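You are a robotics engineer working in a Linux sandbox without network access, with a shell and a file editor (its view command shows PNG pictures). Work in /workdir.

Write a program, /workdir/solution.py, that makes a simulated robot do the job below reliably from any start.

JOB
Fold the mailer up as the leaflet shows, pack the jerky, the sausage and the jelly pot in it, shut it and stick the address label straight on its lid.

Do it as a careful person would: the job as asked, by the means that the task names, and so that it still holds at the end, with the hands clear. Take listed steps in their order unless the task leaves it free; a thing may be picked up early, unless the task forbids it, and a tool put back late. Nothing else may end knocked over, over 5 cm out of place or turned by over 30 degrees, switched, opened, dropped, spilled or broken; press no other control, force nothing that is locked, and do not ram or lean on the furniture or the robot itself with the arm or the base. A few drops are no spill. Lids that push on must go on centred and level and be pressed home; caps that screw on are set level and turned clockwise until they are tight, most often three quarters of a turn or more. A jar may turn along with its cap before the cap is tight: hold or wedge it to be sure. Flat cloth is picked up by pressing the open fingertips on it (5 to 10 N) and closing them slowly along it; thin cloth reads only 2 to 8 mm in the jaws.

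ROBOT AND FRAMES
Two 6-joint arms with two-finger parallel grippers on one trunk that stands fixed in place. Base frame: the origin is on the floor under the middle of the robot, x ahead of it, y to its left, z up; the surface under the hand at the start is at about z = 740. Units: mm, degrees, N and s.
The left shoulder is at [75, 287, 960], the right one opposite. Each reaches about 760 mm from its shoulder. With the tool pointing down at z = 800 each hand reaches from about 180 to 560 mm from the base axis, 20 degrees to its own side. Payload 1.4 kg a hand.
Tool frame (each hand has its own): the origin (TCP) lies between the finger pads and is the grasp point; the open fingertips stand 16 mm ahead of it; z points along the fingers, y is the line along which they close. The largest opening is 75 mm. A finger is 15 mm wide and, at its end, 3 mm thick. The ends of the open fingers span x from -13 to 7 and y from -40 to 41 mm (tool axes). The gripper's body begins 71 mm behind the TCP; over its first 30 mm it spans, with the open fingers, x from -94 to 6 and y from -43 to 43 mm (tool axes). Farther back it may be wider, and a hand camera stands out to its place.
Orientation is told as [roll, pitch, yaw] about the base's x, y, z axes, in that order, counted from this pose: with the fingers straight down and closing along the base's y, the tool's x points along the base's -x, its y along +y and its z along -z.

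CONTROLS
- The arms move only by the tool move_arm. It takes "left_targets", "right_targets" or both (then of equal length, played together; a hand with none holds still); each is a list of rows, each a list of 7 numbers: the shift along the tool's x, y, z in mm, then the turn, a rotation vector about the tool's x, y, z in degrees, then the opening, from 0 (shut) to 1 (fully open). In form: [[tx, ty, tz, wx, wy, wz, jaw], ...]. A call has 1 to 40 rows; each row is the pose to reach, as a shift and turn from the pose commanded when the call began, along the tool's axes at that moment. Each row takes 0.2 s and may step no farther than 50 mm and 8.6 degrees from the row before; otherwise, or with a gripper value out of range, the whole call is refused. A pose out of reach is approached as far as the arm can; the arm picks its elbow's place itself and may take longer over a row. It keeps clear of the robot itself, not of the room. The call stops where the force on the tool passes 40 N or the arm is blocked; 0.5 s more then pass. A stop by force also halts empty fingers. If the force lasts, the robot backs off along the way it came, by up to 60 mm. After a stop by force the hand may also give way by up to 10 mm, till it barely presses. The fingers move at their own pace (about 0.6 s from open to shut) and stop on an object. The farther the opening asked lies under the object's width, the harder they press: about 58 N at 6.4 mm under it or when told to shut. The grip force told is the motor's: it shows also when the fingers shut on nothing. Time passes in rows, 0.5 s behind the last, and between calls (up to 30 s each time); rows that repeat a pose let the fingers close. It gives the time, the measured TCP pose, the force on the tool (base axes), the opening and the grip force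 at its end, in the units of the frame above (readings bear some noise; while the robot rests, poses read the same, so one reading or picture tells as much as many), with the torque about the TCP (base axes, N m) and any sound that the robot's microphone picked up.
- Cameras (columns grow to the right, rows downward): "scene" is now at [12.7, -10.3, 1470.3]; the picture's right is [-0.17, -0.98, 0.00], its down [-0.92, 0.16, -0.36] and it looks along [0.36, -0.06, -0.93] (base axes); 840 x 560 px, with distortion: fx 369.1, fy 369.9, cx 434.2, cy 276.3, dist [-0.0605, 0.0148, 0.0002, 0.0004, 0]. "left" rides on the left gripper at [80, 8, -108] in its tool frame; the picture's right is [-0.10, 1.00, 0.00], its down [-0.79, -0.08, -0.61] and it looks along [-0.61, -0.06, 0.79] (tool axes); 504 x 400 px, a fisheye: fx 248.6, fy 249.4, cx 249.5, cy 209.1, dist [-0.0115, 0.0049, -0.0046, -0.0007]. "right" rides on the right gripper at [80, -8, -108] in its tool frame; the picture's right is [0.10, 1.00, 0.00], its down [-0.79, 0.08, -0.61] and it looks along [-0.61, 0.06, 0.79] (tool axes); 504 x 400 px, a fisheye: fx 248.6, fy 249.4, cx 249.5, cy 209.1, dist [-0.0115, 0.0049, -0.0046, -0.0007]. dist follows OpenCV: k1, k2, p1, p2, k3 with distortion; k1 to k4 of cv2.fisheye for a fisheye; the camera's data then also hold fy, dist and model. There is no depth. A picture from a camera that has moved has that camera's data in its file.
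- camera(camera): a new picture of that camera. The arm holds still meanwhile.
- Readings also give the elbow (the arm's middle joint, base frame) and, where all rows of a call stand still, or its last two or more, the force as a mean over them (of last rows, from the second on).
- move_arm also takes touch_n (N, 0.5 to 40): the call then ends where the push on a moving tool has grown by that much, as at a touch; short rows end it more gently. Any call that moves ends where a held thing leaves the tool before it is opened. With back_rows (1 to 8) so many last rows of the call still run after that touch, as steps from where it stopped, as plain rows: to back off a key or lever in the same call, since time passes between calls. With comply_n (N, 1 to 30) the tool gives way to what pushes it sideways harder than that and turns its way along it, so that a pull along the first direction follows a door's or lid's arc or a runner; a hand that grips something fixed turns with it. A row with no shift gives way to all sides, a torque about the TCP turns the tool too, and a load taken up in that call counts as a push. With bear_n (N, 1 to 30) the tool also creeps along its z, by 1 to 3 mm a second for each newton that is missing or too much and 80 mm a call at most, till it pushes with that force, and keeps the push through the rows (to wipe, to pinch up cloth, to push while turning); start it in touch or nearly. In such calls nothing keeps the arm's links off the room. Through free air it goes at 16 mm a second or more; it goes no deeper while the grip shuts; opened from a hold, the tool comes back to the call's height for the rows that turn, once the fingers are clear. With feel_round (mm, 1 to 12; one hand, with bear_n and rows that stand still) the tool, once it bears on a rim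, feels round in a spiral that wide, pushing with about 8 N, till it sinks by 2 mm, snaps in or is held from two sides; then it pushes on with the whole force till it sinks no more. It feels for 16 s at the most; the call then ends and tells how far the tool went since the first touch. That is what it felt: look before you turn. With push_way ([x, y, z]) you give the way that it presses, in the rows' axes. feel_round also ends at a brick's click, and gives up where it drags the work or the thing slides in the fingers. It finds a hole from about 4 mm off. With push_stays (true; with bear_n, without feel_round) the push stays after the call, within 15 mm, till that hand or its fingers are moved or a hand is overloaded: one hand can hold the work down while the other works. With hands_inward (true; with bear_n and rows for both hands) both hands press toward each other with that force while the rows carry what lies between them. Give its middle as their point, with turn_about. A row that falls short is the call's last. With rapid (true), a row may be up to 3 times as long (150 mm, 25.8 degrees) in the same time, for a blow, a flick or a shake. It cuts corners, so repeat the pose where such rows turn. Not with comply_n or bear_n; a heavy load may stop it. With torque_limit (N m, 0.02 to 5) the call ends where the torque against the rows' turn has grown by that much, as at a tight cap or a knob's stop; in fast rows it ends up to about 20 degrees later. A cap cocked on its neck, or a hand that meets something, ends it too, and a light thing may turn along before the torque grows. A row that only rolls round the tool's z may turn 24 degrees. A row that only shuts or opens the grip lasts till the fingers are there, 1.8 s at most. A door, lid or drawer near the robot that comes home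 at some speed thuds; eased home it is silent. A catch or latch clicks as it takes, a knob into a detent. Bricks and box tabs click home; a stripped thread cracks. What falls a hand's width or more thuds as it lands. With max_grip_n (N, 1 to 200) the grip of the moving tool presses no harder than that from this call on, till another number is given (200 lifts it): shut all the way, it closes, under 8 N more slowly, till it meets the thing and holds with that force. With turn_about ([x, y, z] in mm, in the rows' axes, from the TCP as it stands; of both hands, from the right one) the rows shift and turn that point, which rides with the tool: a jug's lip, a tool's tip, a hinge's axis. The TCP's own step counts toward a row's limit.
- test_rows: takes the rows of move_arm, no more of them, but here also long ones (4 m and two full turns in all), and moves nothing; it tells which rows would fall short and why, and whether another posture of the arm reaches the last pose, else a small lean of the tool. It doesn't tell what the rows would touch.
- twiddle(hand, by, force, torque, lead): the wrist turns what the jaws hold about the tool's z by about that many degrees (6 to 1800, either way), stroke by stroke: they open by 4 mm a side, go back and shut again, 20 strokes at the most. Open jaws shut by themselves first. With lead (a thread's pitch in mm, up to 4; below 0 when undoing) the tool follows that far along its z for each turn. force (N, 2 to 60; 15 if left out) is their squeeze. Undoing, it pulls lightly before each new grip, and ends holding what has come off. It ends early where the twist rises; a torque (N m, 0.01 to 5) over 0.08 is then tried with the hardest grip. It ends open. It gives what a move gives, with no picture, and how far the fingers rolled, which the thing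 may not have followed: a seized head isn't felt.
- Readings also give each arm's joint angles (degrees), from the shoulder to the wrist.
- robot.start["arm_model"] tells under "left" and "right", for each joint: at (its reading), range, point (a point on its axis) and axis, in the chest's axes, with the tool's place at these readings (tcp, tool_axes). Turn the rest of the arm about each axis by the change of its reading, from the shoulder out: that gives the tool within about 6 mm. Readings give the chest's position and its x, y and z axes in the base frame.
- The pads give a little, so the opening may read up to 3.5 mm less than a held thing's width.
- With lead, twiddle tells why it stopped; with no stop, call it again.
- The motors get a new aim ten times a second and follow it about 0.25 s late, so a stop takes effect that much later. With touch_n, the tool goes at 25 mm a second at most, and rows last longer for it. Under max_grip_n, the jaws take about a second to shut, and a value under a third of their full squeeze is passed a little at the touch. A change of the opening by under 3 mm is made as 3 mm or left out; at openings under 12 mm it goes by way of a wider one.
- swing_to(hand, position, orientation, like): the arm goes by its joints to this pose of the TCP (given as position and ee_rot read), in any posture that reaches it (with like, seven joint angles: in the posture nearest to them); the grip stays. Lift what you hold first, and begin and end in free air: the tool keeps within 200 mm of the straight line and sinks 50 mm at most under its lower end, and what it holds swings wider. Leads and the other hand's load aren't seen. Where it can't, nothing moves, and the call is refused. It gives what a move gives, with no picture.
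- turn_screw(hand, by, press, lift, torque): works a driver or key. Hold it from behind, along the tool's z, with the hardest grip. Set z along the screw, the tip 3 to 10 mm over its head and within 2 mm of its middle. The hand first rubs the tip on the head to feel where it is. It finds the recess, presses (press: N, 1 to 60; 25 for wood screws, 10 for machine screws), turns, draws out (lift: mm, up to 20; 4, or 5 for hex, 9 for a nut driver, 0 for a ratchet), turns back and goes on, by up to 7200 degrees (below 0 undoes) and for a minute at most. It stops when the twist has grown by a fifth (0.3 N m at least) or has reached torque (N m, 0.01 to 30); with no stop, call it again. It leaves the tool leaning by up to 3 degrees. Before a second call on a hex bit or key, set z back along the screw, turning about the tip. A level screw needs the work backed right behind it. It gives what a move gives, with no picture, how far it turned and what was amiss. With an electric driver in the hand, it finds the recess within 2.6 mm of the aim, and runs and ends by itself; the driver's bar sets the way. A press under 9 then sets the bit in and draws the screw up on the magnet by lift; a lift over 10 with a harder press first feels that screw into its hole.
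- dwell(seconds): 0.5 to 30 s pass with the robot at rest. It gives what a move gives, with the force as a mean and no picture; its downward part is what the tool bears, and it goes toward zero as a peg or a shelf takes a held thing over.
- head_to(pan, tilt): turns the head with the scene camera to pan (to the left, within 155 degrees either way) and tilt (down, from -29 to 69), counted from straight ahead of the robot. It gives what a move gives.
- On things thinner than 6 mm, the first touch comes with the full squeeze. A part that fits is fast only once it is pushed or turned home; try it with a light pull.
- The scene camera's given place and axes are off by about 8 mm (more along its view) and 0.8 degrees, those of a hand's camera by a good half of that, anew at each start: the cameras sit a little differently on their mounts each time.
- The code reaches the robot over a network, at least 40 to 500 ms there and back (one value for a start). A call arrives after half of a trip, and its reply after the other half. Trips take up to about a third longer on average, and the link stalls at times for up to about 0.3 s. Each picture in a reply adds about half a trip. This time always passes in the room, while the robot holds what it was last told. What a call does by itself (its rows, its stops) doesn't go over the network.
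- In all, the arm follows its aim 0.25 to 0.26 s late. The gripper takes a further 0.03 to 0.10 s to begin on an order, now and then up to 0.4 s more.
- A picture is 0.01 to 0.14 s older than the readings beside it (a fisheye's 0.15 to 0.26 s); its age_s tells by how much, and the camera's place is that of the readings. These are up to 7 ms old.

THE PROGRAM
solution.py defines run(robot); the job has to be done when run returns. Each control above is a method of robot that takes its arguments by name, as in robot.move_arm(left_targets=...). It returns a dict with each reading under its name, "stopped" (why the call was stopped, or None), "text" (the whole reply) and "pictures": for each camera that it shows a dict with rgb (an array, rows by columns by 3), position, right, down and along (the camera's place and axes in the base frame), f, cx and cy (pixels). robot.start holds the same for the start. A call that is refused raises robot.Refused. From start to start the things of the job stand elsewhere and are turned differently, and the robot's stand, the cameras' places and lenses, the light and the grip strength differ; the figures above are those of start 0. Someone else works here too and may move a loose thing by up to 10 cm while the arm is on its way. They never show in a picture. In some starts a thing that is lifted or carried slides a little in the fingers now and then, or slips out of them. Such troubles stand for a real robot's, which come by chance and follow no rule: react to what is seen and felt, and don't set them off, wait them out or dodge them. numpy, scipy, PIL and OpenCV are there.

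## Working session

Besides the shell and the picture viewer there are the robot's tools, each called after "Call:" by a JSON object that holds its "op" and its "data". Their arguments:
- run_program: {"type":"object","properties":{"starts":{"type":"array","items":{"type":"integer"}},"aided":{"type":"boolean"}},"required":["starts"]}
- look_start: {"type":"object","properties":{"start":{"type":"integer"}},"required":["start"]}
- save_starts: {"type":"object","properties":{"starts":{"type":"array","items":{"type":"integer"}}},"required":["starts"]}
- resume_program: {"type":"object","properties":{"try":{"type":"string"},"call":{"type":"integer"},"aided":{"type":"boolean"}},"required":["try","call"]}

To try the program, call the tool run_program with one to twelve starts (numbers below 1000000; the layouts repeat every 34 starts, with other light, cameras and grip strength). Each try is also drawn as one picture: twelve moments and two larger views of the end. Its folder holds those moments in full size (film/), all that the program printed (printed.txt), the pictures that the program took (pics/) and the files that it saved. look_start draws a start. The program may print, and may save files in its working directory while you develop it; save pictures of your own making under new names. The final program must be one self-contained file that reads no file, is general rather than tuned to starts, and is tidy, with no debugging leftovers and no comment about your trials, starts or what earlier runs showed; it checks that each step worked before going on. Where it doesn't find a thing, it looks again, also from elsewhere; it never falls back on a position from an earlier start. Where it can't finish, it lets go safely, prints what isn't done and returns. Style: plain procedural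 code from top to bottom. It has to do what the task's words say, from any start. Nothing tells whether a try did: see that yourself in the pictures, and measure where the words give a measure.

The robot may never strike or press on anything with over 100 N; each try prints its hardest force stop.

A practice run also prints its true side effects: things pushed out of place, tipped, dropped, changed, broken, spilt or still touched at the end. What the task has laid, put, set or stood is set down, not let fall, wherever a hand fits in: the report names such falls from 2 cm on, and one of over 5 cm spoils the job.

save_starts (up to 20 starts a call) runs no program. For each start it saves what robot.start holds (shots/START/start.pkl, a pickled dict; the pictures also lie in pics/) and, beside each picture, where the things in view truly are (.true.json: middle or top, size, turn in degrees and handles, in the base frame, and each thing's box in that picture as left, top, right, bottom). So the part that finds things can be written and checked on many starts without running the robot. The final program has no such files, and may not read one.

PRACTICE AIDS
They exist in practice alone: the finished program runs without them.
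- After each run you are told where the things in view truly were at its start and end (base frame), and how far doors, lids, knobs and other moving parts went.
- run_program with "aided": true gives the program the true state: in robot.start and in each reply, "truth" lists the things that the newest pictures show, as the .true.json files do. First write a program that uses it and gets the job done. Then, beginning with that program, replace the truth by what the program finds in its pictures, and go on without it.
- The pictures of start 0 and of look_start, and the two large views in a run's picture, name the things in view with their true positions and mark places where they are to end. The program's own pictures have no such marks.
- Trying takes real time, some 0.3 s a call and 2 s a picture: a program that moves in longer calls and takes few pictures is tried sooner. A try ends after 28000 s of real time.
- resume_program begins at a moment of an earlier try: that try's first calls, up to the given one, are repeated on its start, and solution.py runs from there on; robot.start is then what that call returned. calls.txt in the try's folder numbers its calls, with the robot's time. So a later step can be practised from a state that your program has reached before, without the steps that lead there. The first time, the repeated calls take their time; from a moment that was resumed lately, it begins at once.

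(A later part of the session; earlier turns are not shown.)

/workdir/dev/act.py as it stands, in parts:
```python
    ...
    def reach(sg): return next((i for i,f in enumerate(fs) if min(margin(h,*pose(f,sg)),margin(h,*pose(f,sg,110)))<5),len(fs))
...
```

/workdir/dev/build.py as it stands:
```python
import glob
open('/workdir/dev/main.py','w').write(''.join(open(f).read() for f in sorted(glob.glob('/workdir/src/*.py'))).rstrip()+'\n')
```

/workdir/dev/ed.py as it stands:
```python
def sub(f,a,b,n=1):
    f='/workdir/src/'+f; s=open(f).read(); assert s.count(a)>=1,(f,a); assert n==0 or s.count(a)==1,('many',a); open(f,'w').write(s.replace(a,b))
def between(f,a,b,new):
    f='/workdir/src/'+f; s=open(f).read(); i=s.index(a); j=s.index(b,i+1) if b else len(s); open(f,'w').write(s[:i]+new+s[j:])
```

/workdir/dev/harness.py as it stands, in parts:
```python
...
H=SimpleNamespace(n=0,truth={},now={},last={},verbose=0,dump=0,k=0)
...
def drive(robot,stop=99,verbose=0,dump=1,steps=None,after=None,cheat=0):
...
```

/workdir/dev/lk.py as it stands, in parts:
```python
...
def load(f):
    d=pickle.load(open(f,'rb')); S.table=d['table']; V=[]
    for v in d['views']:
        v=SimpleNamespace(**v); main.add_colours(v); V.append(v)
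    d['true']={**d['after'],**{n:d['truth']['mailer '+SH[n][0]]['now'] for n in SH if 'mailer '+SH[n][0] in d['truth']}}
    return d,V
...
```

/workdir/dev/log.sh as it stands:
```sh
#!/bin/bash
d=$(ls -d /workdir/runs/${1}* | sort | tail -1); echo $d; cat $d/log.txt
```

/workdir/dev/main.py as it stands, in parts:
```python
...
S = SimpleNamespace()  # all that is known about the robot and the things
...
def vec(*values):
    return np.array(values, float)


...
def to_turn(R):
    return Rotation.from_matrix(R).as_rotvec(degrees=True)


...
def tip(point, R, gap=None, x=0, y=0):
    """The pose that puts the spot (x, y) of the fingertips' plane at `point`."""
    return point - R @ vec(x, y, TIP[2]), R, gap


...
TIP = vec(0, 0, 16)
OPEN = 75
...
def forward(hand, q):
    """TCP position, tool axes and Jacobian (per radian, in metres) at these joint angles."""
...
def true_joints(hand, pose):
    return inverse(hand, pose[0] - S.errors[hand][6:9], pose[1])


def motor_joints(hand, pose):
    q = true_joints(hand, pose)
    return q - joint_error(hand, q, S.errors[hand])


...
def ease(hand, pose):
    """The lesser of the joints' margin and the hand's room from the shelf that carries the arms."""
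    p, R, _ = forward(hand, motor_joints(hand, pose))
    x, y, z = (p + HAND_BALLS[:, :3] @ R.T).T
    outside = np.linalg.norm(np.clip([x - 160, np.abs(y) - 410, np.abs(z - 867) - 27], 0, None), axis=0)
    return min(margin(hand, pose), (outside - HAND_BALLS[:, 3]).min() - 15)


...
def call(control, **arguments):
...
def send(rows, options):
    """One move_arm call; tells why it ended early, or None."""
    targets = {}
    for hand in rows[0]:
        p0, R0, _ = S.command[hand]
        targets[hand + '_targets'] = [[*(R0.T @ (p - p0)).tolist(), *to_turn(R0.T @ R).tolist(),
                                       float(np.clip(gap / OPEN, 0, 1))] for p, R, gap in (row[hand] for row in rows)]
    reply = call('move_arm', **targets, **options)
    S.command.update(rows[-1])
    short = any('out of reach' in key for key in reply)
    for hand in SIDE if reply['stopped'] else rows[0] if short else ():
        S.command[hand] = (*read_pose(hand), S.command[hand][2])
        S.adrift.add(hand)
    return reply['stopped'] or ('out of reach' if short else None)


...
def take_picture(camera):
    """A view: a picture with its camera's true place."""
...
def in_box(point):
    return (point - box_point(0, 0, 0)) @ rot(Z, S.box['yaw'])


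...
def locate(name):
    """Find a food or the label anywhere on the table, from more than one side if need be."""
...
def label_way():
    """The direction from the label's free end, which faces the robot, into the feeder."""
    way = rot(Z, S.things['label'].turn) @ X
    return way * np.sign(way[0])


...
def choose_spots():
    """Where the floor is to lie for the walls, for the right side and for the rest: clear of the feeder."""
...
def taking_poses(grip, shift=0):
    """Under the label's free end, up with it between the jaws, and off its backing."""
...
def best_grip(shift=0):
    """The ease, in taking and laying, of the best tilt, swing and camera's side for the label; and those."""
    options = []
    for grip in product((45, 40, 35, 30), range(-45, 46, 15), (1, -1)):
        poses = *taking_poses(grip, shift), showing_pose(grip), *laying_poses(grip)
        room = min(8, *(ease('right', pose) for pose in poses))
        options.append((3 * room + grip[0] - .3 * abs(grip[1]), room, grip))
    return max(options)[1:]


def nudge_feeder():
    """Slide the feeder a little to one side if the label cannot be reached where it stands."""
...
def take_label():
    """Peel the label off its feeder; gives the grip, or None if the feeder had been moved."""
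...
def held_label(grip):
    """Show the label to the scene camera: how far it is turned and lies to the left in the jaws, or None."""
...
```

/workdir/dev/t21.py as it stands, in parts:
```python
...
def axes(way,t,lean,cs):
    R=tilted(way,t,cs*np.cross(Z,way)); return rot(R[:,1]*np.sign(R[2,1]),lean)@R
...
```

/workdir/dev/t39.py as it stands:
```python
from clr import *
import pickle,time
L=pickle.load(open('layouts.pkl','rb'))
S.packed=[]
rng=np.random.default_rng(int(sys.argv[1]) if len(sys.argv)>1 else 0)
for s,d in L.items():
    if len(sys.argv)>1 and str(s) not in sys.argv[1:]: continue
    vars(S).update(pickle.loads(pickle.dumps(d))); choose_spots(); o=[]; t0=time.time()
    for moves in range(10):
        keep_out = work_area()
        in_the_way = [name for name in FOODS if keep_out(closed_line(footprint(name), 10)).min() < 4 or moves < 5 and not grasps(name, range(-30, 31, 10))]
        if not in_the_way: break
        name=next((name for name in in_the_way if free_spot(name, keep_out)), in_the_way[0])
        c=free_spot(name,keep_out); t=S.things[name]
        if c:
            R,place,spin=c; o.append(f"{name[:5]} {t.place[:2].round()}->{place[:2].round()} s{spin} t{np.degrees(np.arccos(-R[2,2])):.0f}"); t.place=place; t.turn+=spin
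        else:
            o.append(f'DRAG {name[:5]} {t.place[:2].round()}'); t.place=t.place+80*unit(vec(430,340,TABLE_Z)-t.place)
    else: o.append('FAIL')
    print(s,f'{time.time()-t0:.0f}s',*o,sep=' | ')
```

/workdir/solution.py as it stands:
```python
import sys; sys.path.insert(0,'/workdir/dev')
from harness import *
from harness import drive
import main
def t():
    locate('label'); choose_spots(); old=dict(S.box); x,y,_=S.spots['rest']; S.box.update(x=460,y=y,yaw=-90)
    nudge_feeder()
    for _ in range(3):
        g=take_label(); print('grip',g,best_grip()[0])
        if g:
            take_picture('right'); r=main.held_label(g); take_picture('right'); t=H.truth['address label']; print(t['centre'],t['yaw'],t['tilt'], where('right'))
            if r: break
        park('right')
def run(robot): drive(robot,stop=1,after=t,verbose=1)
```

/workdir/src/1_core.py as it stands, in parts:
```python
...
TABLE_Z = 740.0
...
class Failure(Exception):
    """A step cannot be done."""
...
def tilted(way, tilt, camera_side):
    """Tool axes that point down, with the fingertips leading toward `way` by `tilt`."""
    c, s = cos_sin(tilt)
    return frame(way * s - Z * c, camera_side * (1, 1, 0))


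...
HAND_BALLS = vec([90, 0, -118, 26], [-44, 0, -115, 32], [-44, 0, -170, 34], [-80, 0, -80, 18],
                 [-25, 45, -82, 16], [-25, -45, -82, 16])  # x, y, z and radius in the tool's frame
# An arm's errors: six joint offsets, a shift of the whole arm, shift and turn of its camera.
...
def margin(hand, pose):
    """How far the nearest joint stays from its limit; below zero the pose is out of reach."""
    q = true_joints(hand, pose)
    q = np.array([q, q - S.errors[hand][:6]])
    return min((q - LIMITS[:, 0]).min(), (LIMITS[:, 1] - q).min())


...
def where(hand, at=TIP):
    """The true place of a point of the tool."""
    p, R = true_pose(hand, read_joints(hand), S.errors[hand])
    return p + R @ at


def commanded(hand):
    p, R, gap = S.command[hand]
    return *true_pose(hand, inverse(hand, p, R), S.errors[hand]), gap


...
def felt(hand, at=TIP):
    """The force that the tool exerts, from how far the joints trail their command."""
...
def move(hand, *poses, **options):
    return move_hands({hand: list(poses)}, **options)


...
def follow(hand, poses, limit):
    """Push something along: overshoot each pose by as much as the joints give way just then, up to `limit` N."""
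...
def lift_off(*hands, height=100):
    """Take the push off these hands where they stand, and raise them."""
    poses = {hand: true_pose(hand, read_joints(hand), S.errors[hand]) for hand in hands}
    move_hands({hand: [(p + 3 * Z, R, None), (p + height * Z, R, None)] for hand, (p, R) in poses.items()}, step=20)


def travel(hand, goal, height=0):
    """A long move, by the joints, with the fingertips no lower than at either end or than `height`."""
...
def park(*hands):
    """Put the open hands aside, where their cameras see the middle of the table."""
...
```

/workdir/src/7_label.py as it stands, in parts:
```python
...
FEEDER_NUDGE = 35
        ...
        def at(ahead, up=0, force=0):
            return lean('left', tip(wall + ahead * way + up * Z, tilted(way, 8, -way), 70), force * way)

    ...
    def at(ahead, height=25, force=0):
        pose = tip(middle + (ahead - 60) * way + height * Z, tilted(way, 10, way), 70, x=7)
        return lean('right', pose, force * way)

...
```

```bash
cd /workdir; cat runs/090_start30/log.txt | cut -c1-200; python - <<'E'
import sys; sys.path.insert(0,'dev')
from clr import *
import pickle,glob,os
f=sorted(glob.glob('dev/ck2/*.pkl'),key=os.path.getmtime)[-1]; a,b=pickle.load(open(f,'rb')); vars(S).update(a)
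S.things['label']=SimpleNamespace(place=vec(234,-358,740),turn=-12); choose_spots(); S.box.update(x=460,y=S.spots['rest'][1],yaw=-90)
m=S.things['label'].place+42*label_way(); print(in_box(m), S.errors['right'])
for s in (1,-1):
    for d in (20,35,45): print(s,d,best_grip(s*d*np.cross(Z,label_way())))
E
cat shots/30/pics/000_scene.true.json | python -c "
import json,sys
d=json.load(sys.stdin); d=d if isinstance(d,list) else d.get('things',d)
for t in d:
    if 'label' in t['name']: print(t)"
```

```text
  52 find label scene 0.86 err [-7. -2.] 0
  53 find label scene 0.86 err [-7. -2.] 0
  54 nudge_feeder:1885  r[ 251 -168 110]g70
  55 nudge_feeder:1886  r[ 278 -153  21]g70
  56 nudge_feeder:1887  r[ 270 -174 106]g70
  57 nudge_feeder:1888  r[ 320 -111 225]g75
  58 find label scene 0.86 err [-7. -2.] 0
  59 take_label:1895  r[ 343 -249 131]g75 right hand out of reach, approached as far as the arm can:row 22 (row 22: the arm would meet the robot's body; short by 5.0 mm and 6.0 degrees)
  60 take_label:1895  l[-377 -118 223]g75
  61 take_label:1895  r[ 342 -248 180]g45
  62 take_label:1895  r[ 334 -258 152]g45 right hand out of reach, approached as far as the arm can:row 7 (row 7: the arm would meet the robot's body; short by 6.0 mm and 4.0 degrees)
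  63 take_label:1895  l[-377 -118 223]g75
  64 take_label:1895  r[ 333 -258 200]g45
FAILURE the right hand could not get there: out of reach
[ 336.7 -184.9    0. ] [-0.3 -1.   0.5  1.2 -1.7 -0.9  1.8 -3.4 -0.9  2.6 -1.5 -4.4 -0.1 -0.1 -0.5]
1 20 (np.float64(-31.0), (40, 0, -1))
1 35 (np.float64(-31.0), (40, 0, -1))
1 45 (np.float64(-31.0), (40, 0, -1))
-1 20 (np.float64(-0.37735884514120244), (35, 45, 1))
-1 35 (np.float64(5.098159574214947), (30, 45, 1))
-1 45 (np.float64(7.4942148170773635), (30, 30, 1))
{'name': 'address label', 'centre': [241.0, -356.0, 815.0], 'size': [60.0, 84.0, 0.0], 'yaw': -102.0, 'tilt': 0, 'foot_top_z': [814.0, 816.0], 'box': [658, 329, 700, 391]}
{'name': 'label feeder', 'centre': [281.0, -365.0, 777.0], 'size': [120.0, 118.0, 75.0], 'yaw': -102.0, 'tilt': 0, 'foot_top_z': [740.0, 815.0], 'box': [623, 293, 717, 383]}
```

```bash
cd /workdir/dev; cat > e1.py <<'E'
from ed import *
between('7_label.py',"    def at(ahead, height=25, force=0):","    park('right')",'''    def at(ahead, height=25):
        return tip(middle + (ahead - 60) * way + height * Z, tilted(way, 25, way), 70, x=7)

    travel('right', at(-20, 110))
    move('right', at(-20), at(0), step=10)
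    for _ in range(20):
        ahead = (where('right', vec(7, 0, TIP[2])) - middle) @ way + 60
        if ahead > FEEDER_NUDGE - 4:
            break
        follow('right', [at(min(ahead + 10, FEEDER_NUDGE))], 25)
    move('right', at(-5), at(-5, 110), step=20)
''')
E
python e1.py; python build.py; cd ..; python - <<'E'
s=open('solution.py').read()
s=s.replace("def t():","_fo=main.follow\ndef fo(h,*a): _fo(h,*a); main.felt(h)\nmain.follow=fo\ndef t():")
open('solution.py','w').write(s)
E
```

```text
(no output)
```

Call:
{"op": "resume_program", "data": {"try": "089_start30", "call": 51, "aided": true}}

```text
start 30: the program ran to its end; ended at 249 s after 67 calls; force stops 0; side effects: none; picture: runs/091_start30/film.png
truly, at the start (base frame, mm): mailer middle [371.0, 23.0, 741.0], turned -133.0 degrees; jerky middle [276.0, 424.0, 750.0], turned -130.0 degrees; mailer inside top [374.0, 20.0, 743.0], turned -133.0 degrees; sausage middle [525.0, 344.0, 758.0], turned -144.0 degrees; jelly pot middle [234.0, 243.0, 759.0], turned -102.0 degrees; address label middle [241.0, -356.0, 815.0], turned -102.0 degrees; label feeder middle [281.0, -365.0, 777.0], turned -102.0 degrees; mailer left front ear middle [388.0, 179.0, 741.0], turned to -0.0 degrees (shut 90.0, open 0.0); mailer front wall middle [302.0, 88.0, 741.0], turned to 0.0 degrees (shut 90.0, open 0.0); mailer left outer wall middle [464.0, 122.0, 741.0], turned to 0.0 degrees (shut 90.0, open 0.0); mailer left wall top middle [490.0, 149.0, 741.0], turned to 0.0 degrees (shut 90.0, open 0.0); mailer left inner wall middle [515.0, 176.0, 741.0], turned to 0.0 degrees (shut 90.0, open 0.0); mailer right lid wing middle [432.0, -192.0, 741.0], turned to 0.0 degrees (shut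 90.0, open 0.0); mailer right back ear middle [355.0, -133.0, 741.0], turned to 0.0 degrees (shut 90.0, open 0.0); mailer right front ear middle [217.0, -4.0, 741.0], turned to -0.0 degrees (shut 90.0, open 0.0); mailer right inner wall middle [228.0, -131.0, 741.0], turned to 0.0 degrees (shut 90.0, open 0.0)
truly, at the end (base frame, mm): mailer middle [371.0, 23.0, 741.0], turned -133.0 degrees; jerky middle [276.0, 424.0, 750.0], turned -130.0 degrees; mailer inside top [374.0, 20.0, 743.0], turned -133.0 degrees; sausage middle [525.0, 344.0, 758.0], turned -144.0 degrees; jelly pot middle [234.0, 243.0, 759.0], turned -102.0 degrees; address label middle [234.0, -395.0, 815.0], turned -101.0 degrees; label feeder middle [274.0, -403.0, 777.0], turned -101.0 degrees; mailer left front ear middle [388.0, 179.0, 741.0], turned to -0.0 degrees (shut 90.0, open 0.0); mailer right lid wing middle [432.0, -192.0, 741.0], turned to 0.0 degrees (shut 90.0, open 0.0); mailer right back ear middle [355.0, -133.0, 741.0], turned to 0.0 degrees (shut 90.0, open 0.0); mailer left inner wall middle [515.0, 176.0, 741.0], turned to 0.0 degrees (shut 90.0, open 0.0); mailer left wall top middle [490.0, 149.0, 741.0], turned to 0.0 degrees (shut 90.0, open 0.0); mailer right inner wall middle [228.0, -131.0, 741.0], turned to 0.0 degrees (shut 90.0, open 0.0); mailer left outer wall middle [464.0, 122.0, 741.0], turned to 0.0 degrees (shut 90.0, open 0.0); mailer front wall middle [302.0, 88.0, 741.0], turned to 0.0 degrees (shut 90.0, open 0.0); mailer right wall top middle [253.0, -104.0, 741.0], turned to 0.0 degrees (shut 90.0, open 0.0)
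truly, parts that move: mailer left front ear turns from 90 (shut) to 0 (open) degrees: -0 at the start, -0 to -0 on the way, -0 at the end; mailer front wall turns from 90 (shut) to 0 (open) degrees: 0 at the start, 0 to 0 on the way, 0 at the end; mailer left outer wall turns from 90 (shut) to 0 (open) degrees: 0 at the start, 0 to 0 on the way, 0 at the end; mailer left wall top turns from 90 (shut) to 0 (open) degrees: 0 at the start, 0 to 0 on the way, 0 at the end; mailer left inner wall turns from 90 (shut) to 0 (open) degrees: 0 at the start, 0 to 0 on the way, 0 at the end; mailer right lid wing turns from 90 (shut) to 0 (open) degrees: 0 at the start, 0 to 0 on the way, 0 at the end; mailer right back ear turns from 90 (shut) to 0 (open) degrees: 0 at the start, 0 to 0 on the way, 0 at the end; mailer right front ear turns from 90 (shut) to 0 (open) degrees: -0 at the start, -0 to -0 on the way, -0 at the end
checkpoint 0.0 1 51
1@51 real 126s
```

```bash
cd /workdir; dev/log.sh | cut -c1-200
```

```text
/workdir/runs/091_start30
  52 find label scene 0.86 err [-7. -2.] 0
  53 find label scene 0.86 err [-7. -2.] 0
  54 nudge_feeder:1884  r[ 251 -167 108]g70
  55 nudge_feeder:1885  r[ 270 -174  21]g70
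  56 nudge_feeder:1890  r[ 274 -166  20]g70
  felt [ 2.2 -0.1 -1. ] [ 274. -166.   20.]
  57 nudge_feeder:1890  r[ 275 -164  20]g70
  felt [ 4.1 -1.3 -1.3] [ 275. -164.   20.]
  58 nudge_feeder:1890  r[ 275 -165  19]g70
  felt [ 6.  -2.3 -1.2] [ 275. -165.   19.]
  59 nudge_feeder:1890  r[ 275 -167  19]g70
  felt [ 8.  -2.7 -1.3] [ 275. -167.   19.]
  60 nudge_feeder:1890  r[ 276 -171  17]g70
  felt [ 9.9 -2.9 -0.7] [ 276. -171.   17.]
  61 nudge_feeder:1890  r[ 276 -173  18]g70
  felt [12.9 -2.7 -1.6] [ 276. -173.   18.]
  62 nudge_feeder:1890 addre240,-363,75 y-101 t0 label280,-371,37 y-101 t0 r[ 283 -176  19]g70
  felt [13.8 -2.6 -0.6] [ 283. -176.   19.]
  63 nudge_feeder:1890 addre239,-370,75 y-101 t0 label279,-378,37 y-101 t0 r[ 290 -176  21]g70
  felt [15.1 -2.2 -1.2] [ 290. -176.   21.]
  64 nudge_feeder:1890 addre237,-379,75 y-101 t0 label277,-387,37 y-101 t0 r[ 299 -178  20]g70
  felt [15.5 -2.6 -1.2] [ 299. -178.   20.]
  65 nudge_feeder:1890 addre235,-392,75 y-101 t0 label275,-399,37 y-101 t0 r[ 309 -184  23]g70
  felt [14.9 -2.5 -0.9] [ 309. -184.   23.]
  66 nudge_feeder:1891 addre234,-395,75 y-101 t0 label274,-403,37 y-101 t0 r[ 268 -170 106]g70
  67 nudge_feeder:1892  r[ 321 -109 222]g75
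  68 find label scene 0.81 err [-8. -1.] 0
  69 take_label:1899  r[ 367 -256 136]g75 right hand out of reach, approached as far as the arm can:row 31 (row 31: the arm would meet the robot's body; short by 4.0 mm and 6.0 degrees)
  70 take_label:1899  l[-376 -118 223]g75
  72 find label right 0.86 err [-6.  3.] 0
  73 take_label:1905  r[ 366 -257 136]g45 right hand out of reach, approached as far as the arm can:row 1 (row 1: the arm would meet the robot's body; short by 10.0 mm and 5.0 degrees)
  74 take_label:1905  l[-377 -118 224]g75
  75 take_label:1906  r[ 365 -250 113]g45 right hand out of reach, approached as far as the arm can:row 8 (row 8: the arm would meet the robot's body; short by 6.0 mm and 3.0 degrees)
  76 take_label:1906  l[-377 -118 224]g75
grip (30, 30, 1) 5.098108512229146
  79 held_label:1912  r[ 28 -17 154]g0
  held (30, 30, 1) None
[234.0, -395.0, 815.0] -101.0 0 [441.9 -57.7 893.6]
  83   r[ 321 -110 224]g75
  85 find label scene 0.82 err [-8. -1.] 0
  86 take_label:1899  r[ 366 -256 137]g75 right hand out of reach, approached as far as the arm can:row 31 (row 31: the arm would meet the robot's body; short by 4.0 mm and 5.0 degrees)
  87 take_label:1899  l[-377 -119 224]g75
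  89 find label right 0.85 err [-6.  3.] 0
  90 take_label:1905  r[ 366 -256 137]g45 right hand out of reach, approached as far as the arm can:row 1 (row 1: the arm would meet the robot's body; short by 10.0 mm and 5.0 degrees)
  91 take_label:1905  l[-377 -119 224]g75
  92 take_label:1906  r[ 365 -250 114]g45 right hand out of reach, approached as far as the arm can:row 7 (row 7: the arm would meet the robot's body; short by 3.0 mm and 2.0 degrees)
  93 take_label:1906  l[-377 -119 223]g75
grip (30, 30, 1) 5.098108512229146
  96 held_label:1912  r[ 28 -17 155]g0
  held (30, 30, 1) None
[234.0, -395.0, 815.0] -101.0 0 [442.7 -57.5 894.4]
  100   r[ 321 -111 225]g75
  102 find label scene 0.82 err [-8. -1.] 0
  103 take_label:1899  r[ 366 -256 136]g75 right hand out of reach, approached as far as the arm can:row 31 (row 31: the arm would meet the robot's body; short by 4.0 mm and 5.0 degrees)
  104 take_label:1899  l[-377 -119 223]g75
  106 find label right 0.86 err [-7.  3.] 0
  107 take_label:1905  r[ 367 -256 136]g45 right hand out of reach, approached as far as the arm can:row 1 (row 1: the arm would meet the robot's body; short by 9.0 mm and 5.0 degrees)
  108 take_label:1905  l[-376 -120 223]g75
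  109 take_label:1906  r[ 365 -250 113]g45 right hand out of reach, approached as far as the arm can:row 8 (row 8: the arm would meet the robot's body; short by 6.0 mm and 3.0 degrees)
  110 take_label:1906  l[-376 -120 224]g75
grip (30, 30, 1) 5.108569129739635
  113 held_label:1912  r[ 27 -16 153]g0
  held (30, 30, 1) None
[234.0, -395.0, 815.0] -101.0 0 [444.3 -56.8 893. ]
  117   r[ 320 -109 221]g75
```

```bash
cd /workdir; cat > solution.py <<'E'
import sys; sys.path.insert(0,'/workdir/dev')
from harness import *
from harness import drive
import main
def test(hand,poses):
    p0,R0,_=S.command[hand]; rows=[]
    for pose in poses:
        p,R,_=forward(hand,motor_joints(hand,pose)); rows.append([*(R0.T@(p-p0)).tolist(),*to_turn(R0.T@R).tolist(),pose[2]/OPEN])
    return call('test_rows',**{hand+'_targets':rows})
def t():
    locate('label'); choose_spots(); old=dict(S.box); x,y,_=S.spots['rest']; S.box.update(x=460,y=y,yaw=-90)
    sh=-38*np.cross(Z,label_way())
    first=True
    for s in (0*sh,sh):
      for g in product((45,35,30,25),(-45,0,15,30,45,60,75),(1,-1)):
        P=taking_poses(g,s); P=[P[i] for i in (0,1,2,5,-3,-1)]
        e=[ease('right',p) for p in P]
        if min(e)<-14: continue
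        r=test('right',P)
        if first: print({k:v for k,v in r.items() if k!='truth'}); first=False
        p,R,_=forward('right',motor_joints('right',P[0])); B=np.array([[90,0,-118],[-44,0,-115],[-44,0,-166],[-80,0,-80],[0,60,-82],[0,-60,-82]])@R.T+p
        x,y,z=B.T; out=np.linalg.norm(np.clip([x - 160, np.abs(y) - 410, np.abs(z - 867) - 27], 0, None), axis=0)
        print(s[1].round(),g,np.round(e).astype(int),out.round(),true_joints('right',P[0]).round(),r['text'][:150].replace('\n',' '))
def run(robot): drive(robot,stop=1,after=t,verbose=1)
E
```

```text
(no output)
```

Call:
{"op": "resume_program", "data": {"try": "089_start30", "call": 51, "aided": true}}

```text
start 30: the program ran to its end; ended at 114 s after 23 calls; force stops 0; side effects: none; picture: runs/092_start30/film.png
truly, at the start (base frame, mm): mailer middle [371.0, 23.0, 741.0], turned -133.0 degrees; jerky middle [276.0, 424.0, 750.0], turned -130.0 degrees; mailer inside top [374.0, 20.0, 743.0], turned -133.0 degrees; sausage middle [525.0, 344.0, 758.0], turned -144.0 degrees; jelly pot middle [234.0, 243.0, 759.0], turned -102.0 degrees; address label middle [241.0, -356.0, 815.0], turned -102.0 degrees; label feeder middle [281.0, -365.0, 777.0], turned -102.0 degrees; mailer left front ear middle [388.0, 179.0, 741.0], turned to -0.0 degrees (shut 90.0, open 0.0); mailer front wall middle [302.0, 88.0, 741.0], turned to 0.0 degrees (shut 90.0, open 0.0); mailer left outer wall middle [464.0, 122.0, 741.0], turned to 0.0 degrees (shut 90.0, open 0.0); mailer left wall top middle [490.0, 149.0, 741.0], turned to 0.0 degrees (shut 90.0, open 0.0); mailer left inner wall middle [515.0, 176.0, 741.0], turned to 0.0 degrees (shut 90.0, open 0.0); mailer right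 lid wing middle [432.0, -192.0, 741.0], turned to 0.0 degrees (shut 90.0, open 0.0); mailer right back ear middle [355.0, -133.0, 741.0], turned to 0.0 degrees (shut 90.0, open 0.0); mailer right front ear middle [217.0, -4.0, 741.0], turned to -0.0 degrees (shut 90.0, open 0.0); mailer right inner wall middle [228.0, -131.0, 741.0], turned to 0.0 degrees (shut 90.0, open 0.0)
truly, at the end (base frame, mm): mailer middle [371.0, 23.0, 741.0], turned -133.0 degrees; jerky middle [276.0, 424.0, 750.0], turned -130.0 degrees; mailer inside top [374.0, 20.0, 743.0], turned -133.0 degrees; sausage middle [525.0, 344.0, 758.0], turned -144.0 degrees; jelly pot middle [234.0, 243.0, 759.0], turned -102.0 degrees; address label middle [241.0, -356.0, 815.0], turned -102.0 degrees; label feeder middle [281.0, -365.0, 777.0], turned -102.0 degrees; mailer left front ear middle [388.0, 179.0, 741.0], turned to -0.0 degrees (shut 90.0, open 0.0); mailer right lid wing middle [432.0, -192.0, 741.0], turned to 0.0 degrees (shut 90.0, open 0.0); mailer right back ear middle [355.0, -133.0, 741.0], turned to 0.0 degrees (shut 90.0, open 0.0); mailer left inner wall middle [515.0, 176.0, 741.0], turned to 0.0 degrees (shut 90.0, open 0.0); mailer left wall top middle [490.0, 149.0, 741.0], turned to 0.0 degrees (shut 90.0, open 0.0); mailer left outer wall middle [464.0, 122.0, 741.0], turned to 0.0 degrees (shut 90.0, open 0.0); mailer right inner wall middle [228.0, -131.0, 741.0], turned to 0.0 degrees (shut 90.0, open 0.0); mailer front wall middle [302.0, 88.0, 741.0], turned to 0.0 degrees (shut 90.0, open 0.0); mailer right wall top middle [253.0, -104.0, 741.0], turned to 0.0 degrees (shut 90.0, open 0.0)
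truly, parts that move: mailer left front ear turns from 90 (shut) to 0 (open) degrees: -0 at the start, -0 to -0 on the way, -0 at the end; mailer front wall turns from 90 (shut) to 0 (open) degrees: 0 at the start, 0 to 0 on the way, 0 at the end; mailer left outer wall turns from 90 (shut) to 0 (open) degrees: 0 at the start, 0 to 0 on the way, 0 at the end; mailer left wall top turns from 90 (shut) to 0 (open) degrees: 0 at the start, 0 to 0 on the way, 0 at the end; mailer left inner wall turns from 90 (shut) to 0 (open) degrees: 0 at the start, 0 to 0 on the way, 0 at the end; mailer right lid wing turns from 90 (shut) to 0 (open) degrees: 0 at the start, 0 to 0 on the way, 0 at the end; mailer right back ear turns from 90 (shut) to 0 (open) degrees: 0 at the start, 0 to 0 on the way, 0 at the end; mailer right front ear turns from 90 (shut) to 0 (open) degrees: -0 at the start, -0 to -0 on the way, -0 at the end
checkpoint 0.0 1 51
1@51 real 11s
```

```bash
cd /workdir; dev/log.sh | cut -c1-700 | sed 's/  */ /g'
```

```text
/workdir/runs/092_start30
 52 find label scene 0.86 err [-7. -2.] 0
{'stopped': None, 'text': 'right hand would fall short: row 1, 2, 3, 4, 5, 6 (row 1: joint 4 at its end (1 is at the shoulder); short by 162.0 mm and 120.0 degrees; no clear posture reaches the last pose from here; it does with the tool turned by [-9.0, 6.0, 10.0] degrees about the base axes)', 'right hand would fall short': 'row 1, 2, 3, 4, 5, 6 (row 1: joint 4 at its end (1 is at the shoulder); short by 162.0 mm and 120.0 degrees; no clear posture reaches the last pose from here; it does with the tool turned by [-9.0, 6.0, 10.0] degrees about the base axes)', 'pictures': {}}
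-0.0 (45, 75, 1) [ 0 -14 -11 0 5 -1] [ 66. 75. 121. 73. 62. 20.] [-68. 51. 121. 84. 46. -36.] right hand would fall short: row 1, 2, 3, 4, 5, 6 (row 1: joint 4 at its end (1 is at the shoulder); short by 162.0 mm and 120.0 degrees; no clear pos
-0.0 (35, 60, 1) [ -6 -3 -11 1 -2 -1] [ 90. 69. 110. 66. 66. 8.] [-72. 35. 131. 70. 47. -14.] right hand would fall short: row 1, 2, 3, 4, 5, 6 (row 1: the arm would meet the robot's body; short by 29.0 mm and 23.0 degrees; no clear posture rea
-0.0 (35, 75, 1) [ 0 -7 -6 9 6 0] [ 77. 76. 121. 72. 68. 20.] [-67. 51. 120. 82. 48. -25.] right hand would fall short: row 1, 2, 3, 4, 5, 6 (row 1: joint 4 at its end (1 is at the shoulder); short by 163.0 mm and 127.0 degrees; no clear pos
-0.0 (30, 60, 1) [-6 2 -6 0 -2 -1] [ 95. 69. 111. 66. 69. 8.] [-71. 35. 130. 70. 49. -9.] right hand would fall short: row 1, 2, 3, 4, 5, 6 (row 1: the arm would meet the robot's body; short by 28.0 mm and 23.0 degrees; no clear posture rea
-0.0 (30, 75, 1) [ 0 -3 -3 9 4 1] [ 81. 76. 122. 71. 72. 20.] [-67. 51. 120. 82. 49. -19.] right hand would fall short: row 1, 2, 3, 4, 5, 6 (row 1: joint 4 at its end (1 is at the shoulder); short by 161.0 mm and 130.0 degrees; no clear pos
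-0.0 (25, 60, 1) [-6 4 -3 0 -2 -1] [ 99. 70. 112. 66. 72. 9.] [-70. 35. 130. 70. 50. -4.] right hand would fall short: row 1, 2, 3, 4, 5, 6 (row 1: the arm would meet the robot's body; short by 27.0 mm and 22.0 degrees; no clear posture rea
-0.0 (25, 75, 1) [-1 0 0 10 3 1] [ 84. 76. 122. 71. 75. 20.] [-67. 51. 120. 81. 50. -14.] right hand would fall short: row 1, 2, 3, 4, 5, 6 (row 1: joint 4 at its end (1 is at the shoulder); short by 161.0 mm and 133.0 degrees; no clear pos
-37.0 (45, 30, 1) [ -1 -4 -13 4 4 9] [ 89. 77. 111. 86. 79. 5.] [-88. 9. 143. 57. 44. -11.] right hand would fall short: row 1, 2, 3, 4, 5, 6 (row 1: the arm would meet the robot's body; short by 39.0 mm and 30.0 degrees; no clear posture rea
-37.0 (45, 60, 1) [ 9 -5 -6 12 12 5] [ 82. 104. 145. 100. 79. 45.] [-78. 41. 122. 79. 48. -29.] right hand would fall short: row 1, 2, 3, 4, 5, 6 (row 1: joint 4 at its end (1 is at the shoulder); short by 145.0 mm and 105.0 degrees; no clear pos
-37.0 (45, 75, 1) [-3 3 2 0 -2 -7] [ 88. 111. 158. 101. 85. 57.] [-72. 54. 112. 91. 51. -37.] right hand would fall short: row 1, 2, 3, 4, 5, 6 (row 1: joint 4 at its end (1 is at the shoulder); short by 174.0 mm and 122.0 degrees; no clear pos
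-37.0 (35, 30, 1) [ 2 1 2 6 5 18] [104. 84. 123. 89. 81. 11.] [-82. 5. 142. 56. 51. 1.] right hand would fall short: row 1, 2, 3, 4, 5, 6 (row 1: the arm would meet the robot's body; short by 34.0 mm and 27.0 degrees; another posture of t
-37.0 (35, 45, 1) [19 8 0 24 23 19] [101. 94. 134. 98. 81. 28.] [-79. 24. 132. 66. 50. -8.] right hand would fall short: row 1, 2, 3, 4, 5 (row 1: the arm would meet the robot's body; short by 26.0 mm and 20.0 degrees; another posture of the 
-37.0 (35, 60, 1) [11 7 4 17 13 6] [ 95. 106. 147. 100. 83. 45.] [-76. 40. 121. 77. 51. -17.] right hand would fall short: row 1, 2, 3, 4, 5 (row 1: joint 4 at its end (1 is at the shoulder); short by 140.0 mm and 106.0 degrees; no clear postur
-37.0 (35, 75, 1) [-1 5 4 1 -1 -6] [ 97. 112. 159. 100. 90. 57.] [-71. 54. 111. 89. 52. -26.] right hand would fall short: row 1, 2, 3, 4, 5, 6 (row 1: joint 4 at its end (1 is at the shoulder); short by 173.0 mm and 128.0 degrees; no clear pos
-37.0 (30, 30, 1) [ 4 2 7 7 6 23] [109. 87. 128. 90. 83. 17.] [-79. 5. 141. 56. 54. 7.] right hand would fall short: row 1, 2, 3, 4, 5 (row 1: the arm would meet the robot's body; short by 23.0 mm and 19.0 degrees; another posture of the 
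-37.0 (30, 45, 1) [20 13 5 24 23 18] [107. 96. 136. 99. 83. 29.] [-78. 23. 131. 65. 52. -3.] right hand would fall short: row 1, 2, 3, 4, 5 (row 1: the arm would meet the robot's body; short by 24.0 mm and 19.0 degrees; another posture of the 
-37.0 (30, 60, 1) [11 12 9 17 14 7] [100. 107. 148. 100. 86. 46.] [-75. 39. 121. 77. 52. -12.] right hand would fall short: row 1, 2, 3, 4, 5 (row 1: joint 4 at its end (1 is at the shoulder); short by 132.0 mm and 104.0 degrees; no clear postur
-37.0 (30, 75, 1) [ 0 6 5 2 0 -5] [101. 112. 159. 100. 92. 57.] [-71. 54. 111. 88. 53. -21.] right hand would fall short: row 1, 2, 3, 4, 5, 6 (row 1: joint 4 at its end (1 is at the shoulder); short by 174.0 mm and 132.0 degrees; no clear pos
-37.0 (25, 30, 1) [ 7 3 8 8 7 27] [114. 89. 132. 91. 86. 23.] [-76. 5. 140. 56. 57. 12.] right hand would fall short: row 1, 2, 3, 4, 5 (row 1: the arm would meet the robot's body; short by 19.0 mm and 15.0 degrees; another posture of the 
-37.0 (25, 45, 1) [20 18 9 25 24 18] [111. 97. 139. 99. 85. 30.] [-76. 23. 130. 65. 55. 3.] right hand would fall short: row 1, 2, 3, 4, 5 (row 1: the arm would meet the robot's body; short by 23.0 mm and 19.0 degrees; another posture of the 
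-37.0 (25, 60, 1) [12 16 13 18 14 7] [105. 107. 149. 100. 89. 46.] [-74. 39. 120. 76. 54. -7.] right hand would fall short: row 1, 2, 3, 4, 5 (row 1: joint 4 at its end (1 is at the shoulder); short by 125.0 mm and 100.0 degrees; no clear postur
-37.0 (25, 75, 1) [ 0 6 5 3 0 -5] [105. 112. 159. 99. 95. 57.] [-71. 55. 111. 88. 54. -16.] right hand would fall short: row 1, 2, 3, 4, 5, 6 (row 1: joint 4 at its end (1 is at the shoulder); short by 174.0 mm and 136.0 degrees; no clear pos
```

```bash
cd /workdir/dev; cat > e1.py <<'E'
from ed import *
sub('1_core.py',"[-25, 45, -82, 16], [-25, -45, -82, 16])","[-5, 52, -85, 14], [-5, -52, -85, 14])")
sub('7_label.py',"product((45, 40, 35, 30), range(-45, 46, 15), (1, -1))","product((45, 40, 35, 30), range(-45, 61, 15), (1, -1))")
sub('7_label.py',"        ahead = (where('right', vec(7, 0, TIP[2])) - middle) @ way + 60\n        if ahead > FEEDER_NUDGE - 4:","        ahead = (where('right', vec(7, 0, TIP[2])) - middle) @ way + 60\n        if ahead > FEEDER_NUDGE - 7:")
E
python e1.py; python build.py; python t24.py | cut -c1-52 | paste - - ; python t39.py | grep -c FAIL; cat > ../solution.py <<'E'
import sys; sys.path.insert(0,'/workdir/dev')
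from harness import *
from harness import drive
import main
def t():
    locate('label'); choose_spots(); old=dict(S.box); x,y,_=S.spots['rest']; S.box.update(x=460,y=y,yaw=-90)
    nudge_feeder()
    for _ in range(2):
        g=take_label(); print('grip',g,best_grip()[0])
        if g:
            take_picture('right'); r=main.held_label(g); take_picture('right'); t=H.truth['address label']; print(t['centre'],t['yaw'],t['tilt'], where('right'))
            if r: break
        park('right')
def run(robot): drive(robot,stop=1,after=t)
E
```

```text
0 front 140 y -30 [ 170. -461.] 17 6 (45, 30, 1) ([(	1 front 220 y -30 [ 435. -479.] 7 8 (45, -15, -1) 
2 front 195 y -30 [ 347. -392.] -15 7 (45, 0, -1) 	3 front 190 y -30 [ 325. -444.] -31 8 (45, 0, -1) 
4 front 200 y -11 [ 346. -310.] -19 8 (45, 0, -1) 	5 front 235 y -30 [ 344. -368.] -29 8 (45, 0, -1) 
6 front 280 y -30 [ 486. -353.] -30 8 (45, 0, -1) 	7 front 205 y -30 [ 298. -480.] 12 8 (45, 30, 1) 
8 front 245 y -30 [ 358. -471.] 29 4 (45, 15, 1) ([(	9 front 195 y 44 [ 453. -253.] -21 8 (45, 0, -1) 
10 front 195 y 44 [ 218. -339.] 36 6 (35, 45, 1) ([(	11 front 220 y -30 [ 416. -334.] -22 8 (45, 0, -1) 
12 front 265 y -30 [ 528. -332.] -38 8 (45, 0, -1) 	13 front 210 y -30 [ 255. -356.] -12 -1 (30, -30, -1
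14 front 200 y -30 [ 316. -358.] 2 8 (45, 30, 1) 	15 front 230 y -30 [ 390. -361.] -24 8 (45, 0, -1) 
16 front 320 y -30 [ 510. -478.] 10 8 (45, -15, -1) 	17 front 275 y 3 [ 561. -236.] -36 8 (45, 0, -1) 
18 front 200 y -30 [ 347. -446.] -37 8 (45, 0, -1) 	19 front 185 y -30 [ 411. -516.] 24 4 (45, 15, 1) ([
20 front 225 y -30 [ 478. -413.] 5 8 (45, 0, -1) 	21 front 210 y -30 [ 407. -420.] 1 8 (45, 0, -1) 
22 front 280 y -30 [ 398. -422.] -2 8 (45, 0, -1) 	23 front 275 y -30 [ 470. -345.] -15 8 (45, 0, -1) 
24 front 200 y -30 [ 277. -488.] 4 8 (45, 30, 1) 	25 front 230 y -30 [ 344. -570.] 29 1 (45, 15, 1) ([
26 front 235 y -30 [ 467. -353.] -2 8 (45, 0, -1) 	27 front 230 y -30 [ 464. -347.] -10 8 (45, 0, -1) 
28 front 205 y -30 [ 444. -471.] 14 8 (45, 30, 1) 	29 front 230 y 32 [ 517. -298.] 16 8 (45, 0, -1) 
30 front 195 y -30 [ 200. -347.] -12 -17 (40, 60, 1)	31 front 315 y 26 [ 384. -267.] -27 8 (45, 0, -1) 
32 front 245 y -30 [ 494. -417.] 10 8 (45, 0, -1) 	33 front 200 y -30 [ 396. -327.] -27 8 (45, 0, -1) 
0
```

Call:
{"op": "resume_program", "data": {"try": "089_start30", "call": 51, "aided": true}}

```text
start 30: the program ran to its end; ended at 208 s after 49 calls; force stops 0; side effects: none; picture: runs/093_start30/film.png
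truly, at the start (base frame, mm): mailer middle [371.0, 23.0, 741.0], turned -133.0 degrees; jerky middle [276.0, 424.0, 750.0], turned -130.0 degrees; mailer inside top [374.0, 20.0, 743.0], turned -133.0 degrees; sausage middle [525.0, 344.0, 758.0], turned -144.0 degrees; jelly pot middle [234.0, 243.0, 759.0], turned -102.0 degrees; address label middle [241.0, -356.0, 815.0], turned -102.0 degrees; label feeder middle [281.0, -365.0, 777.0], turned -102.0 degrees; mailer left front ear middle [388.0, 179.0, 741.0], turned to -0.0 degrees (shut 90.0, open 0.0); mailer front wall middle [302.0, 88.0, 741.0], turned to 0.0 degrees (shut 90.0, open 0.0); mailer left outer wall middle [464.0, 122.0, 741.0], turned to 0.0 degrees (shut 90.0, open 0.0); mailer left wall top middle [490.0, 149.0, 741.0], turned to 0.0 degrees (shut 90.0, open 0.0); mailer left inner wall middle [515.0, 176.0, 741.0], turned to 0.0 degrees (shut 90.0, open 0.0); mailer right lid wing middle [432.0, -192.0, 741.0], turned to 0.0 degrees (shut 90.0, open 0.0); mailer right back ear middle [355.0, -133.0, 741.0], turned to 0.0 degrees (shut 90.0, open 0.0); mailer right front ear middle [217.0, -4.0, 741.0], turned to -0.0 degrees (shut 90.0, open 0.0); mailer right inner wall middle [228.0, -131.0, 741.0], turned to 0.0 degrees (shut 90.0, open 0.0)
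truly, at the end (base frame, mm): mailer middle [371.0, 23.0, 741.0], turned -133.0 degrees; jerky middle [276.0, 424.0, 750.0], turned -130.0 degrees; mailer inside top [374.0, 20.0, 743.0], turned -133.0 degrees; sausage middle [525.0, 344.0, 758.0], turned -144.0 degrees; jelly pot middle [234.0, 243.0, 759.0], turned -102.0 degrees; address label middle [236.0, -384.0, 815.0], turned -101.0 degrees; label feeder middle [276.0, -391.0, 777.0], turned -101.0 degrees; mailer left front ear middle [388.0, 179.0, 741.0], turned to -0.0 degrees (shut 90.0, open 0.0); mailer right lid wing middle [432.0, -192.0, 741.0], turned to 0.0 degrees (shut 90.0, open 0.0); mailer right back ear middle [355.0, -133.0, 741.0], turned to 0.0 degrees (shut 90.0, open 0.0); mailer left inner wall middle [515.0, 176.0, 741.0], turned to 0.0 degrees (shut 90.0, open 0.0); mailer left wall top middle [490.0, 149.0, 741.0], turned to 0.0 degrees (shut 90.0, open 0.0); mailer right inner wall middle [228.0, -131.0, 741.0], turned to 0.0 degrees (shut 90.0, open 0.0); mailer left outer wall middle [464.0, 122.0, 741.0], turned to 0.0 degrees (shut 90.0, open 0.0); mailer front wall middle [302.0, 88.0, 741.0], turned to 0.0 degrees (shut 90.0, open 0.0); mailer right wall top middle [253.0, -104.0, 741.0], turned to 0.0 degrees (shut 90.0, open 0.0)
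truly, parts that move: mailer left front ear turns from 90 (shut) to 0 (open) degrees: -0 at the start, -0 to -0 on the way, -0 at the end; mailer front wall turns from 90 (shut) to 0 (open) degrees: 0 at the start, 0 to 0 on the way, 0 at the end; mailer left outer wall turns from 90 (shut) to 0 (open) degrees: 0 at the start, 0 to 0 on the way, 0 at the end; mailer left wall top turns from 90 (shut) to 0 (open) degrees: 0 at the start, 0 to 0 on the way, 0 at the end; mailer left inner wall turns from 90 (shut) to 0 (open) degrees: 0 at the start, 0 to 0 on the way, 0 at the end; mailer right lid wing turns from 90 (shut) to 0 (open) degrees: 0 at the start, 0 to 0 on the way, 0 at the end; mailer right back ear turns from 90 (shut) to 0 (open) degrees: 0 at the start, 0 to 0 on the way, 0 at the end; mailer right front ear turns from 90 (shut) to 0 (open) degrees: -0 at the start, -0 to -0 on the way, -0 at the end
checkpoint 0.0 1 51
1@51 real 102s
```

```bash
cd /workdir; dev/log.sh | cut -c1-200
```

```text
/workdir/runs/093_start30
  52 find label scene 0.86 err [-7. -2.] 0
  53 find label scene 0.86 err [-7. -2.] 0
  61 nudge_feeder:1890 addre240,-360,75 y-101 t0 label281,-368,37 y-101 t0 r[ 280 -175  19]g70
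  62 nudge_feeder:1890 addre239,-366,75 y-101 t0 label280,-374,37 y-101 t0 r[ 285 -177  18]g70
  63 nudge_feeder:1890 addre238,-372,75 y-101 t0 label278,-380,38 y-101 t0 r[ 292 -175  21]g70
  64 nudge_feeder:1890 addre236,-381,75 y-101 t0 label277,-389,38 y-101 t0 r[ 300 -179  21]g70
  65 nudge_feeder:1891 addre236,-384,75 y-101 t0 r[ 268 -172 106]g70
  67 find label scene 0.83 err [-8. -1.] 0
  68 take_label:1899  r[ 357 -250 130]g75 right hand out of reach, approached as far as the arm can:row 25 (row 25: the arm would meet the robot's body; short by 4.0 mm and 5.0 degrees)
  71 find label right 0.82 err [-6.  4.] 0
  72 take_label:1905  r[ 357 -250 130]g45 right hand out of reach, approached as far as the arm can:row 1 (row 1: the arm would meet the robot's body; short by 9.0 mm and 5.0 degrees)
  74 take_label:1906  r[ 354 -247 117]g45 right hand out of reach, approached as far as the arm can:row 5 (row 5: the arm would meet the robot's body; short by 4.0 mm and 3.0 degrees)
grip (30, 60, 1) -0.2346778781252894
  held (30, 60, 1) None
[236.0, -384.0, 815.0] -101.0 0 [444.5 -59.1 890.4]
  84 find label scene 0.83 err [-8. -1.] 0
  85 take_label:1899  r[ 358 -251 130]g75 right hand out of reach, approached as far as the arm can:row 25 (row 25: the arm would meet the robot's body; short by 4.0 mm and 6.0 degrees)
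  88 find label right 0.83 err [-6.  3.] 0
  89 take_label:1905  r[ 358 -251 130]g45 right hand out of reach, approached as far as the arm can:row 1 (row 1: the arm would meet the robot's body; short by 9.0 mm and 5.0 degrees)
  91 take_label:1906  r[ 355 -247 115]g45 right hand out of reach, approached as far as the arm can:row 6 (row 6: the arm would meet the robot's body; short by 6.0 mm and 4.0 degrees)
grip (30, 60, 1) 0.30470919732002244
  held (30, 60, 1) None
[236.0, -384.0, 815.0] -101.0 0 [444.8 -57.6 890.6]
```

```bash
cd /workdir/dev; cat > e1.py <<'E'
from ed import *
between('1_core.py','def travel(','def park(','''def way_to(hand, goal, height):
    """Way points of a long move, by the joints, with the fingertips no lower than at either end or than `height`."""
    start, path = commanded(hand), []
    lowest = max(TABLE_Z + height, min((p + R @ TIP)[2] for p, R, _ in (start, goal)))
    q0, q1 = true_joints(hand, start), true_joints(hand, goal)
    for q in np.linspace(q0, q1, int(np.abs(q1 - q0).max() / 6) + 2):
        p, R, _ = forward(hand, q)
        p = p + S.errors[hand][6:9]
        path.append((p + Z * max(0, lowest - (p + R @ TIP)[2]), R, None))
    return *path, goal


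def can_pass(hand, poses):
    """Whether the robot itself finds all these way points within reach."""
    rows = [{hand: (*forward(hand, motor_joints(hand, pose))[:2], OPEN)} for pose in poses]
    return not any('fall short' in key for key in call('test_rows', **as_targets(rows)))


def travel(hand, goal, height=0):
    for _ in range(2):
        stop = move(hand, *way_to(hand, goal, height), step=45)
        if not stop or np.linalg.norm(where(hand) - goal[0] - goal[1] @ TIP) < 25:
            return
        lift_off(hand, height=50)
    raise Failure(f'the {hand} hand could not get there: {stop}')


''')
between('1_core.py','def send(','    S.command.update(rows[-1])','''def as_targets(rows):
    """Rows of motor poses as the robot takes them: from the commanded pose, along the tool's axes."""
    targets = {}
    for hand in rows[0]:
        p0, R0, _ = S.command[hand]
        targets[hand + '_targets'] = [[*(R0.T @ (p - p0)).tolist(), *to_turn(R0.T @ R).tolist(),
                                       float(np.clip(gap / OPEN, 0, 1))] for p, R, gap in (row[hand] for row in rows)]
    return targets


def send(rows, options):
    """One move_arm call; tells why it ended early, or None."""
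    reply = call('move_arm', **as_targets(rows), **options)
''')
E
python e1.py; python build.py; cat > ../solution.py <<'E'
import sys; sys.path.insert(0,'/workdir/dev')
from harness import *
from harness import drive
import main
def t():
    locate('label'); choose_spots(); old=dict(S.box); x,y,_=S.spots['rest']; S.box.update(x=460,y=y,yaw=-90)
    w=label_way(); a=np.cross(Z,w); D=[]
    for nm,s in (('0',0*a),('-28a',-28*a),('-40a',-40*a),('40w',40*w),('mix',28*w-28*a)):
      ok=[]
      for g in product((45,35,30,25,20),(-45,-30,0,15,30,45,60,75),(1,-1)):
        P=taking_poses(g,s); P=[P[i] for i in (0,1,2,5,-3,-1)]
        e=[ease('right',p) for p in P]
        if min(e)<-14 or min(margin('right',p) for p in P)<0: continue
        r=can_pass('right',[*way_to('right',P[0],130)[::2],*P]); D.append((g,[forward('right',motor_joints('right',p))[:2] for p in P],r))
        ok.append(f"{g}{min(e):.0f}{'+' if r else '-'}".replace(' ',''))
      print(nm,*ok)
    pickle.dump(D,open('/workdir/dev/reach30.pkl','wb'))
def run(robot): drive(robot,stop=1,after=t)
E
```

```text
(no output)
```

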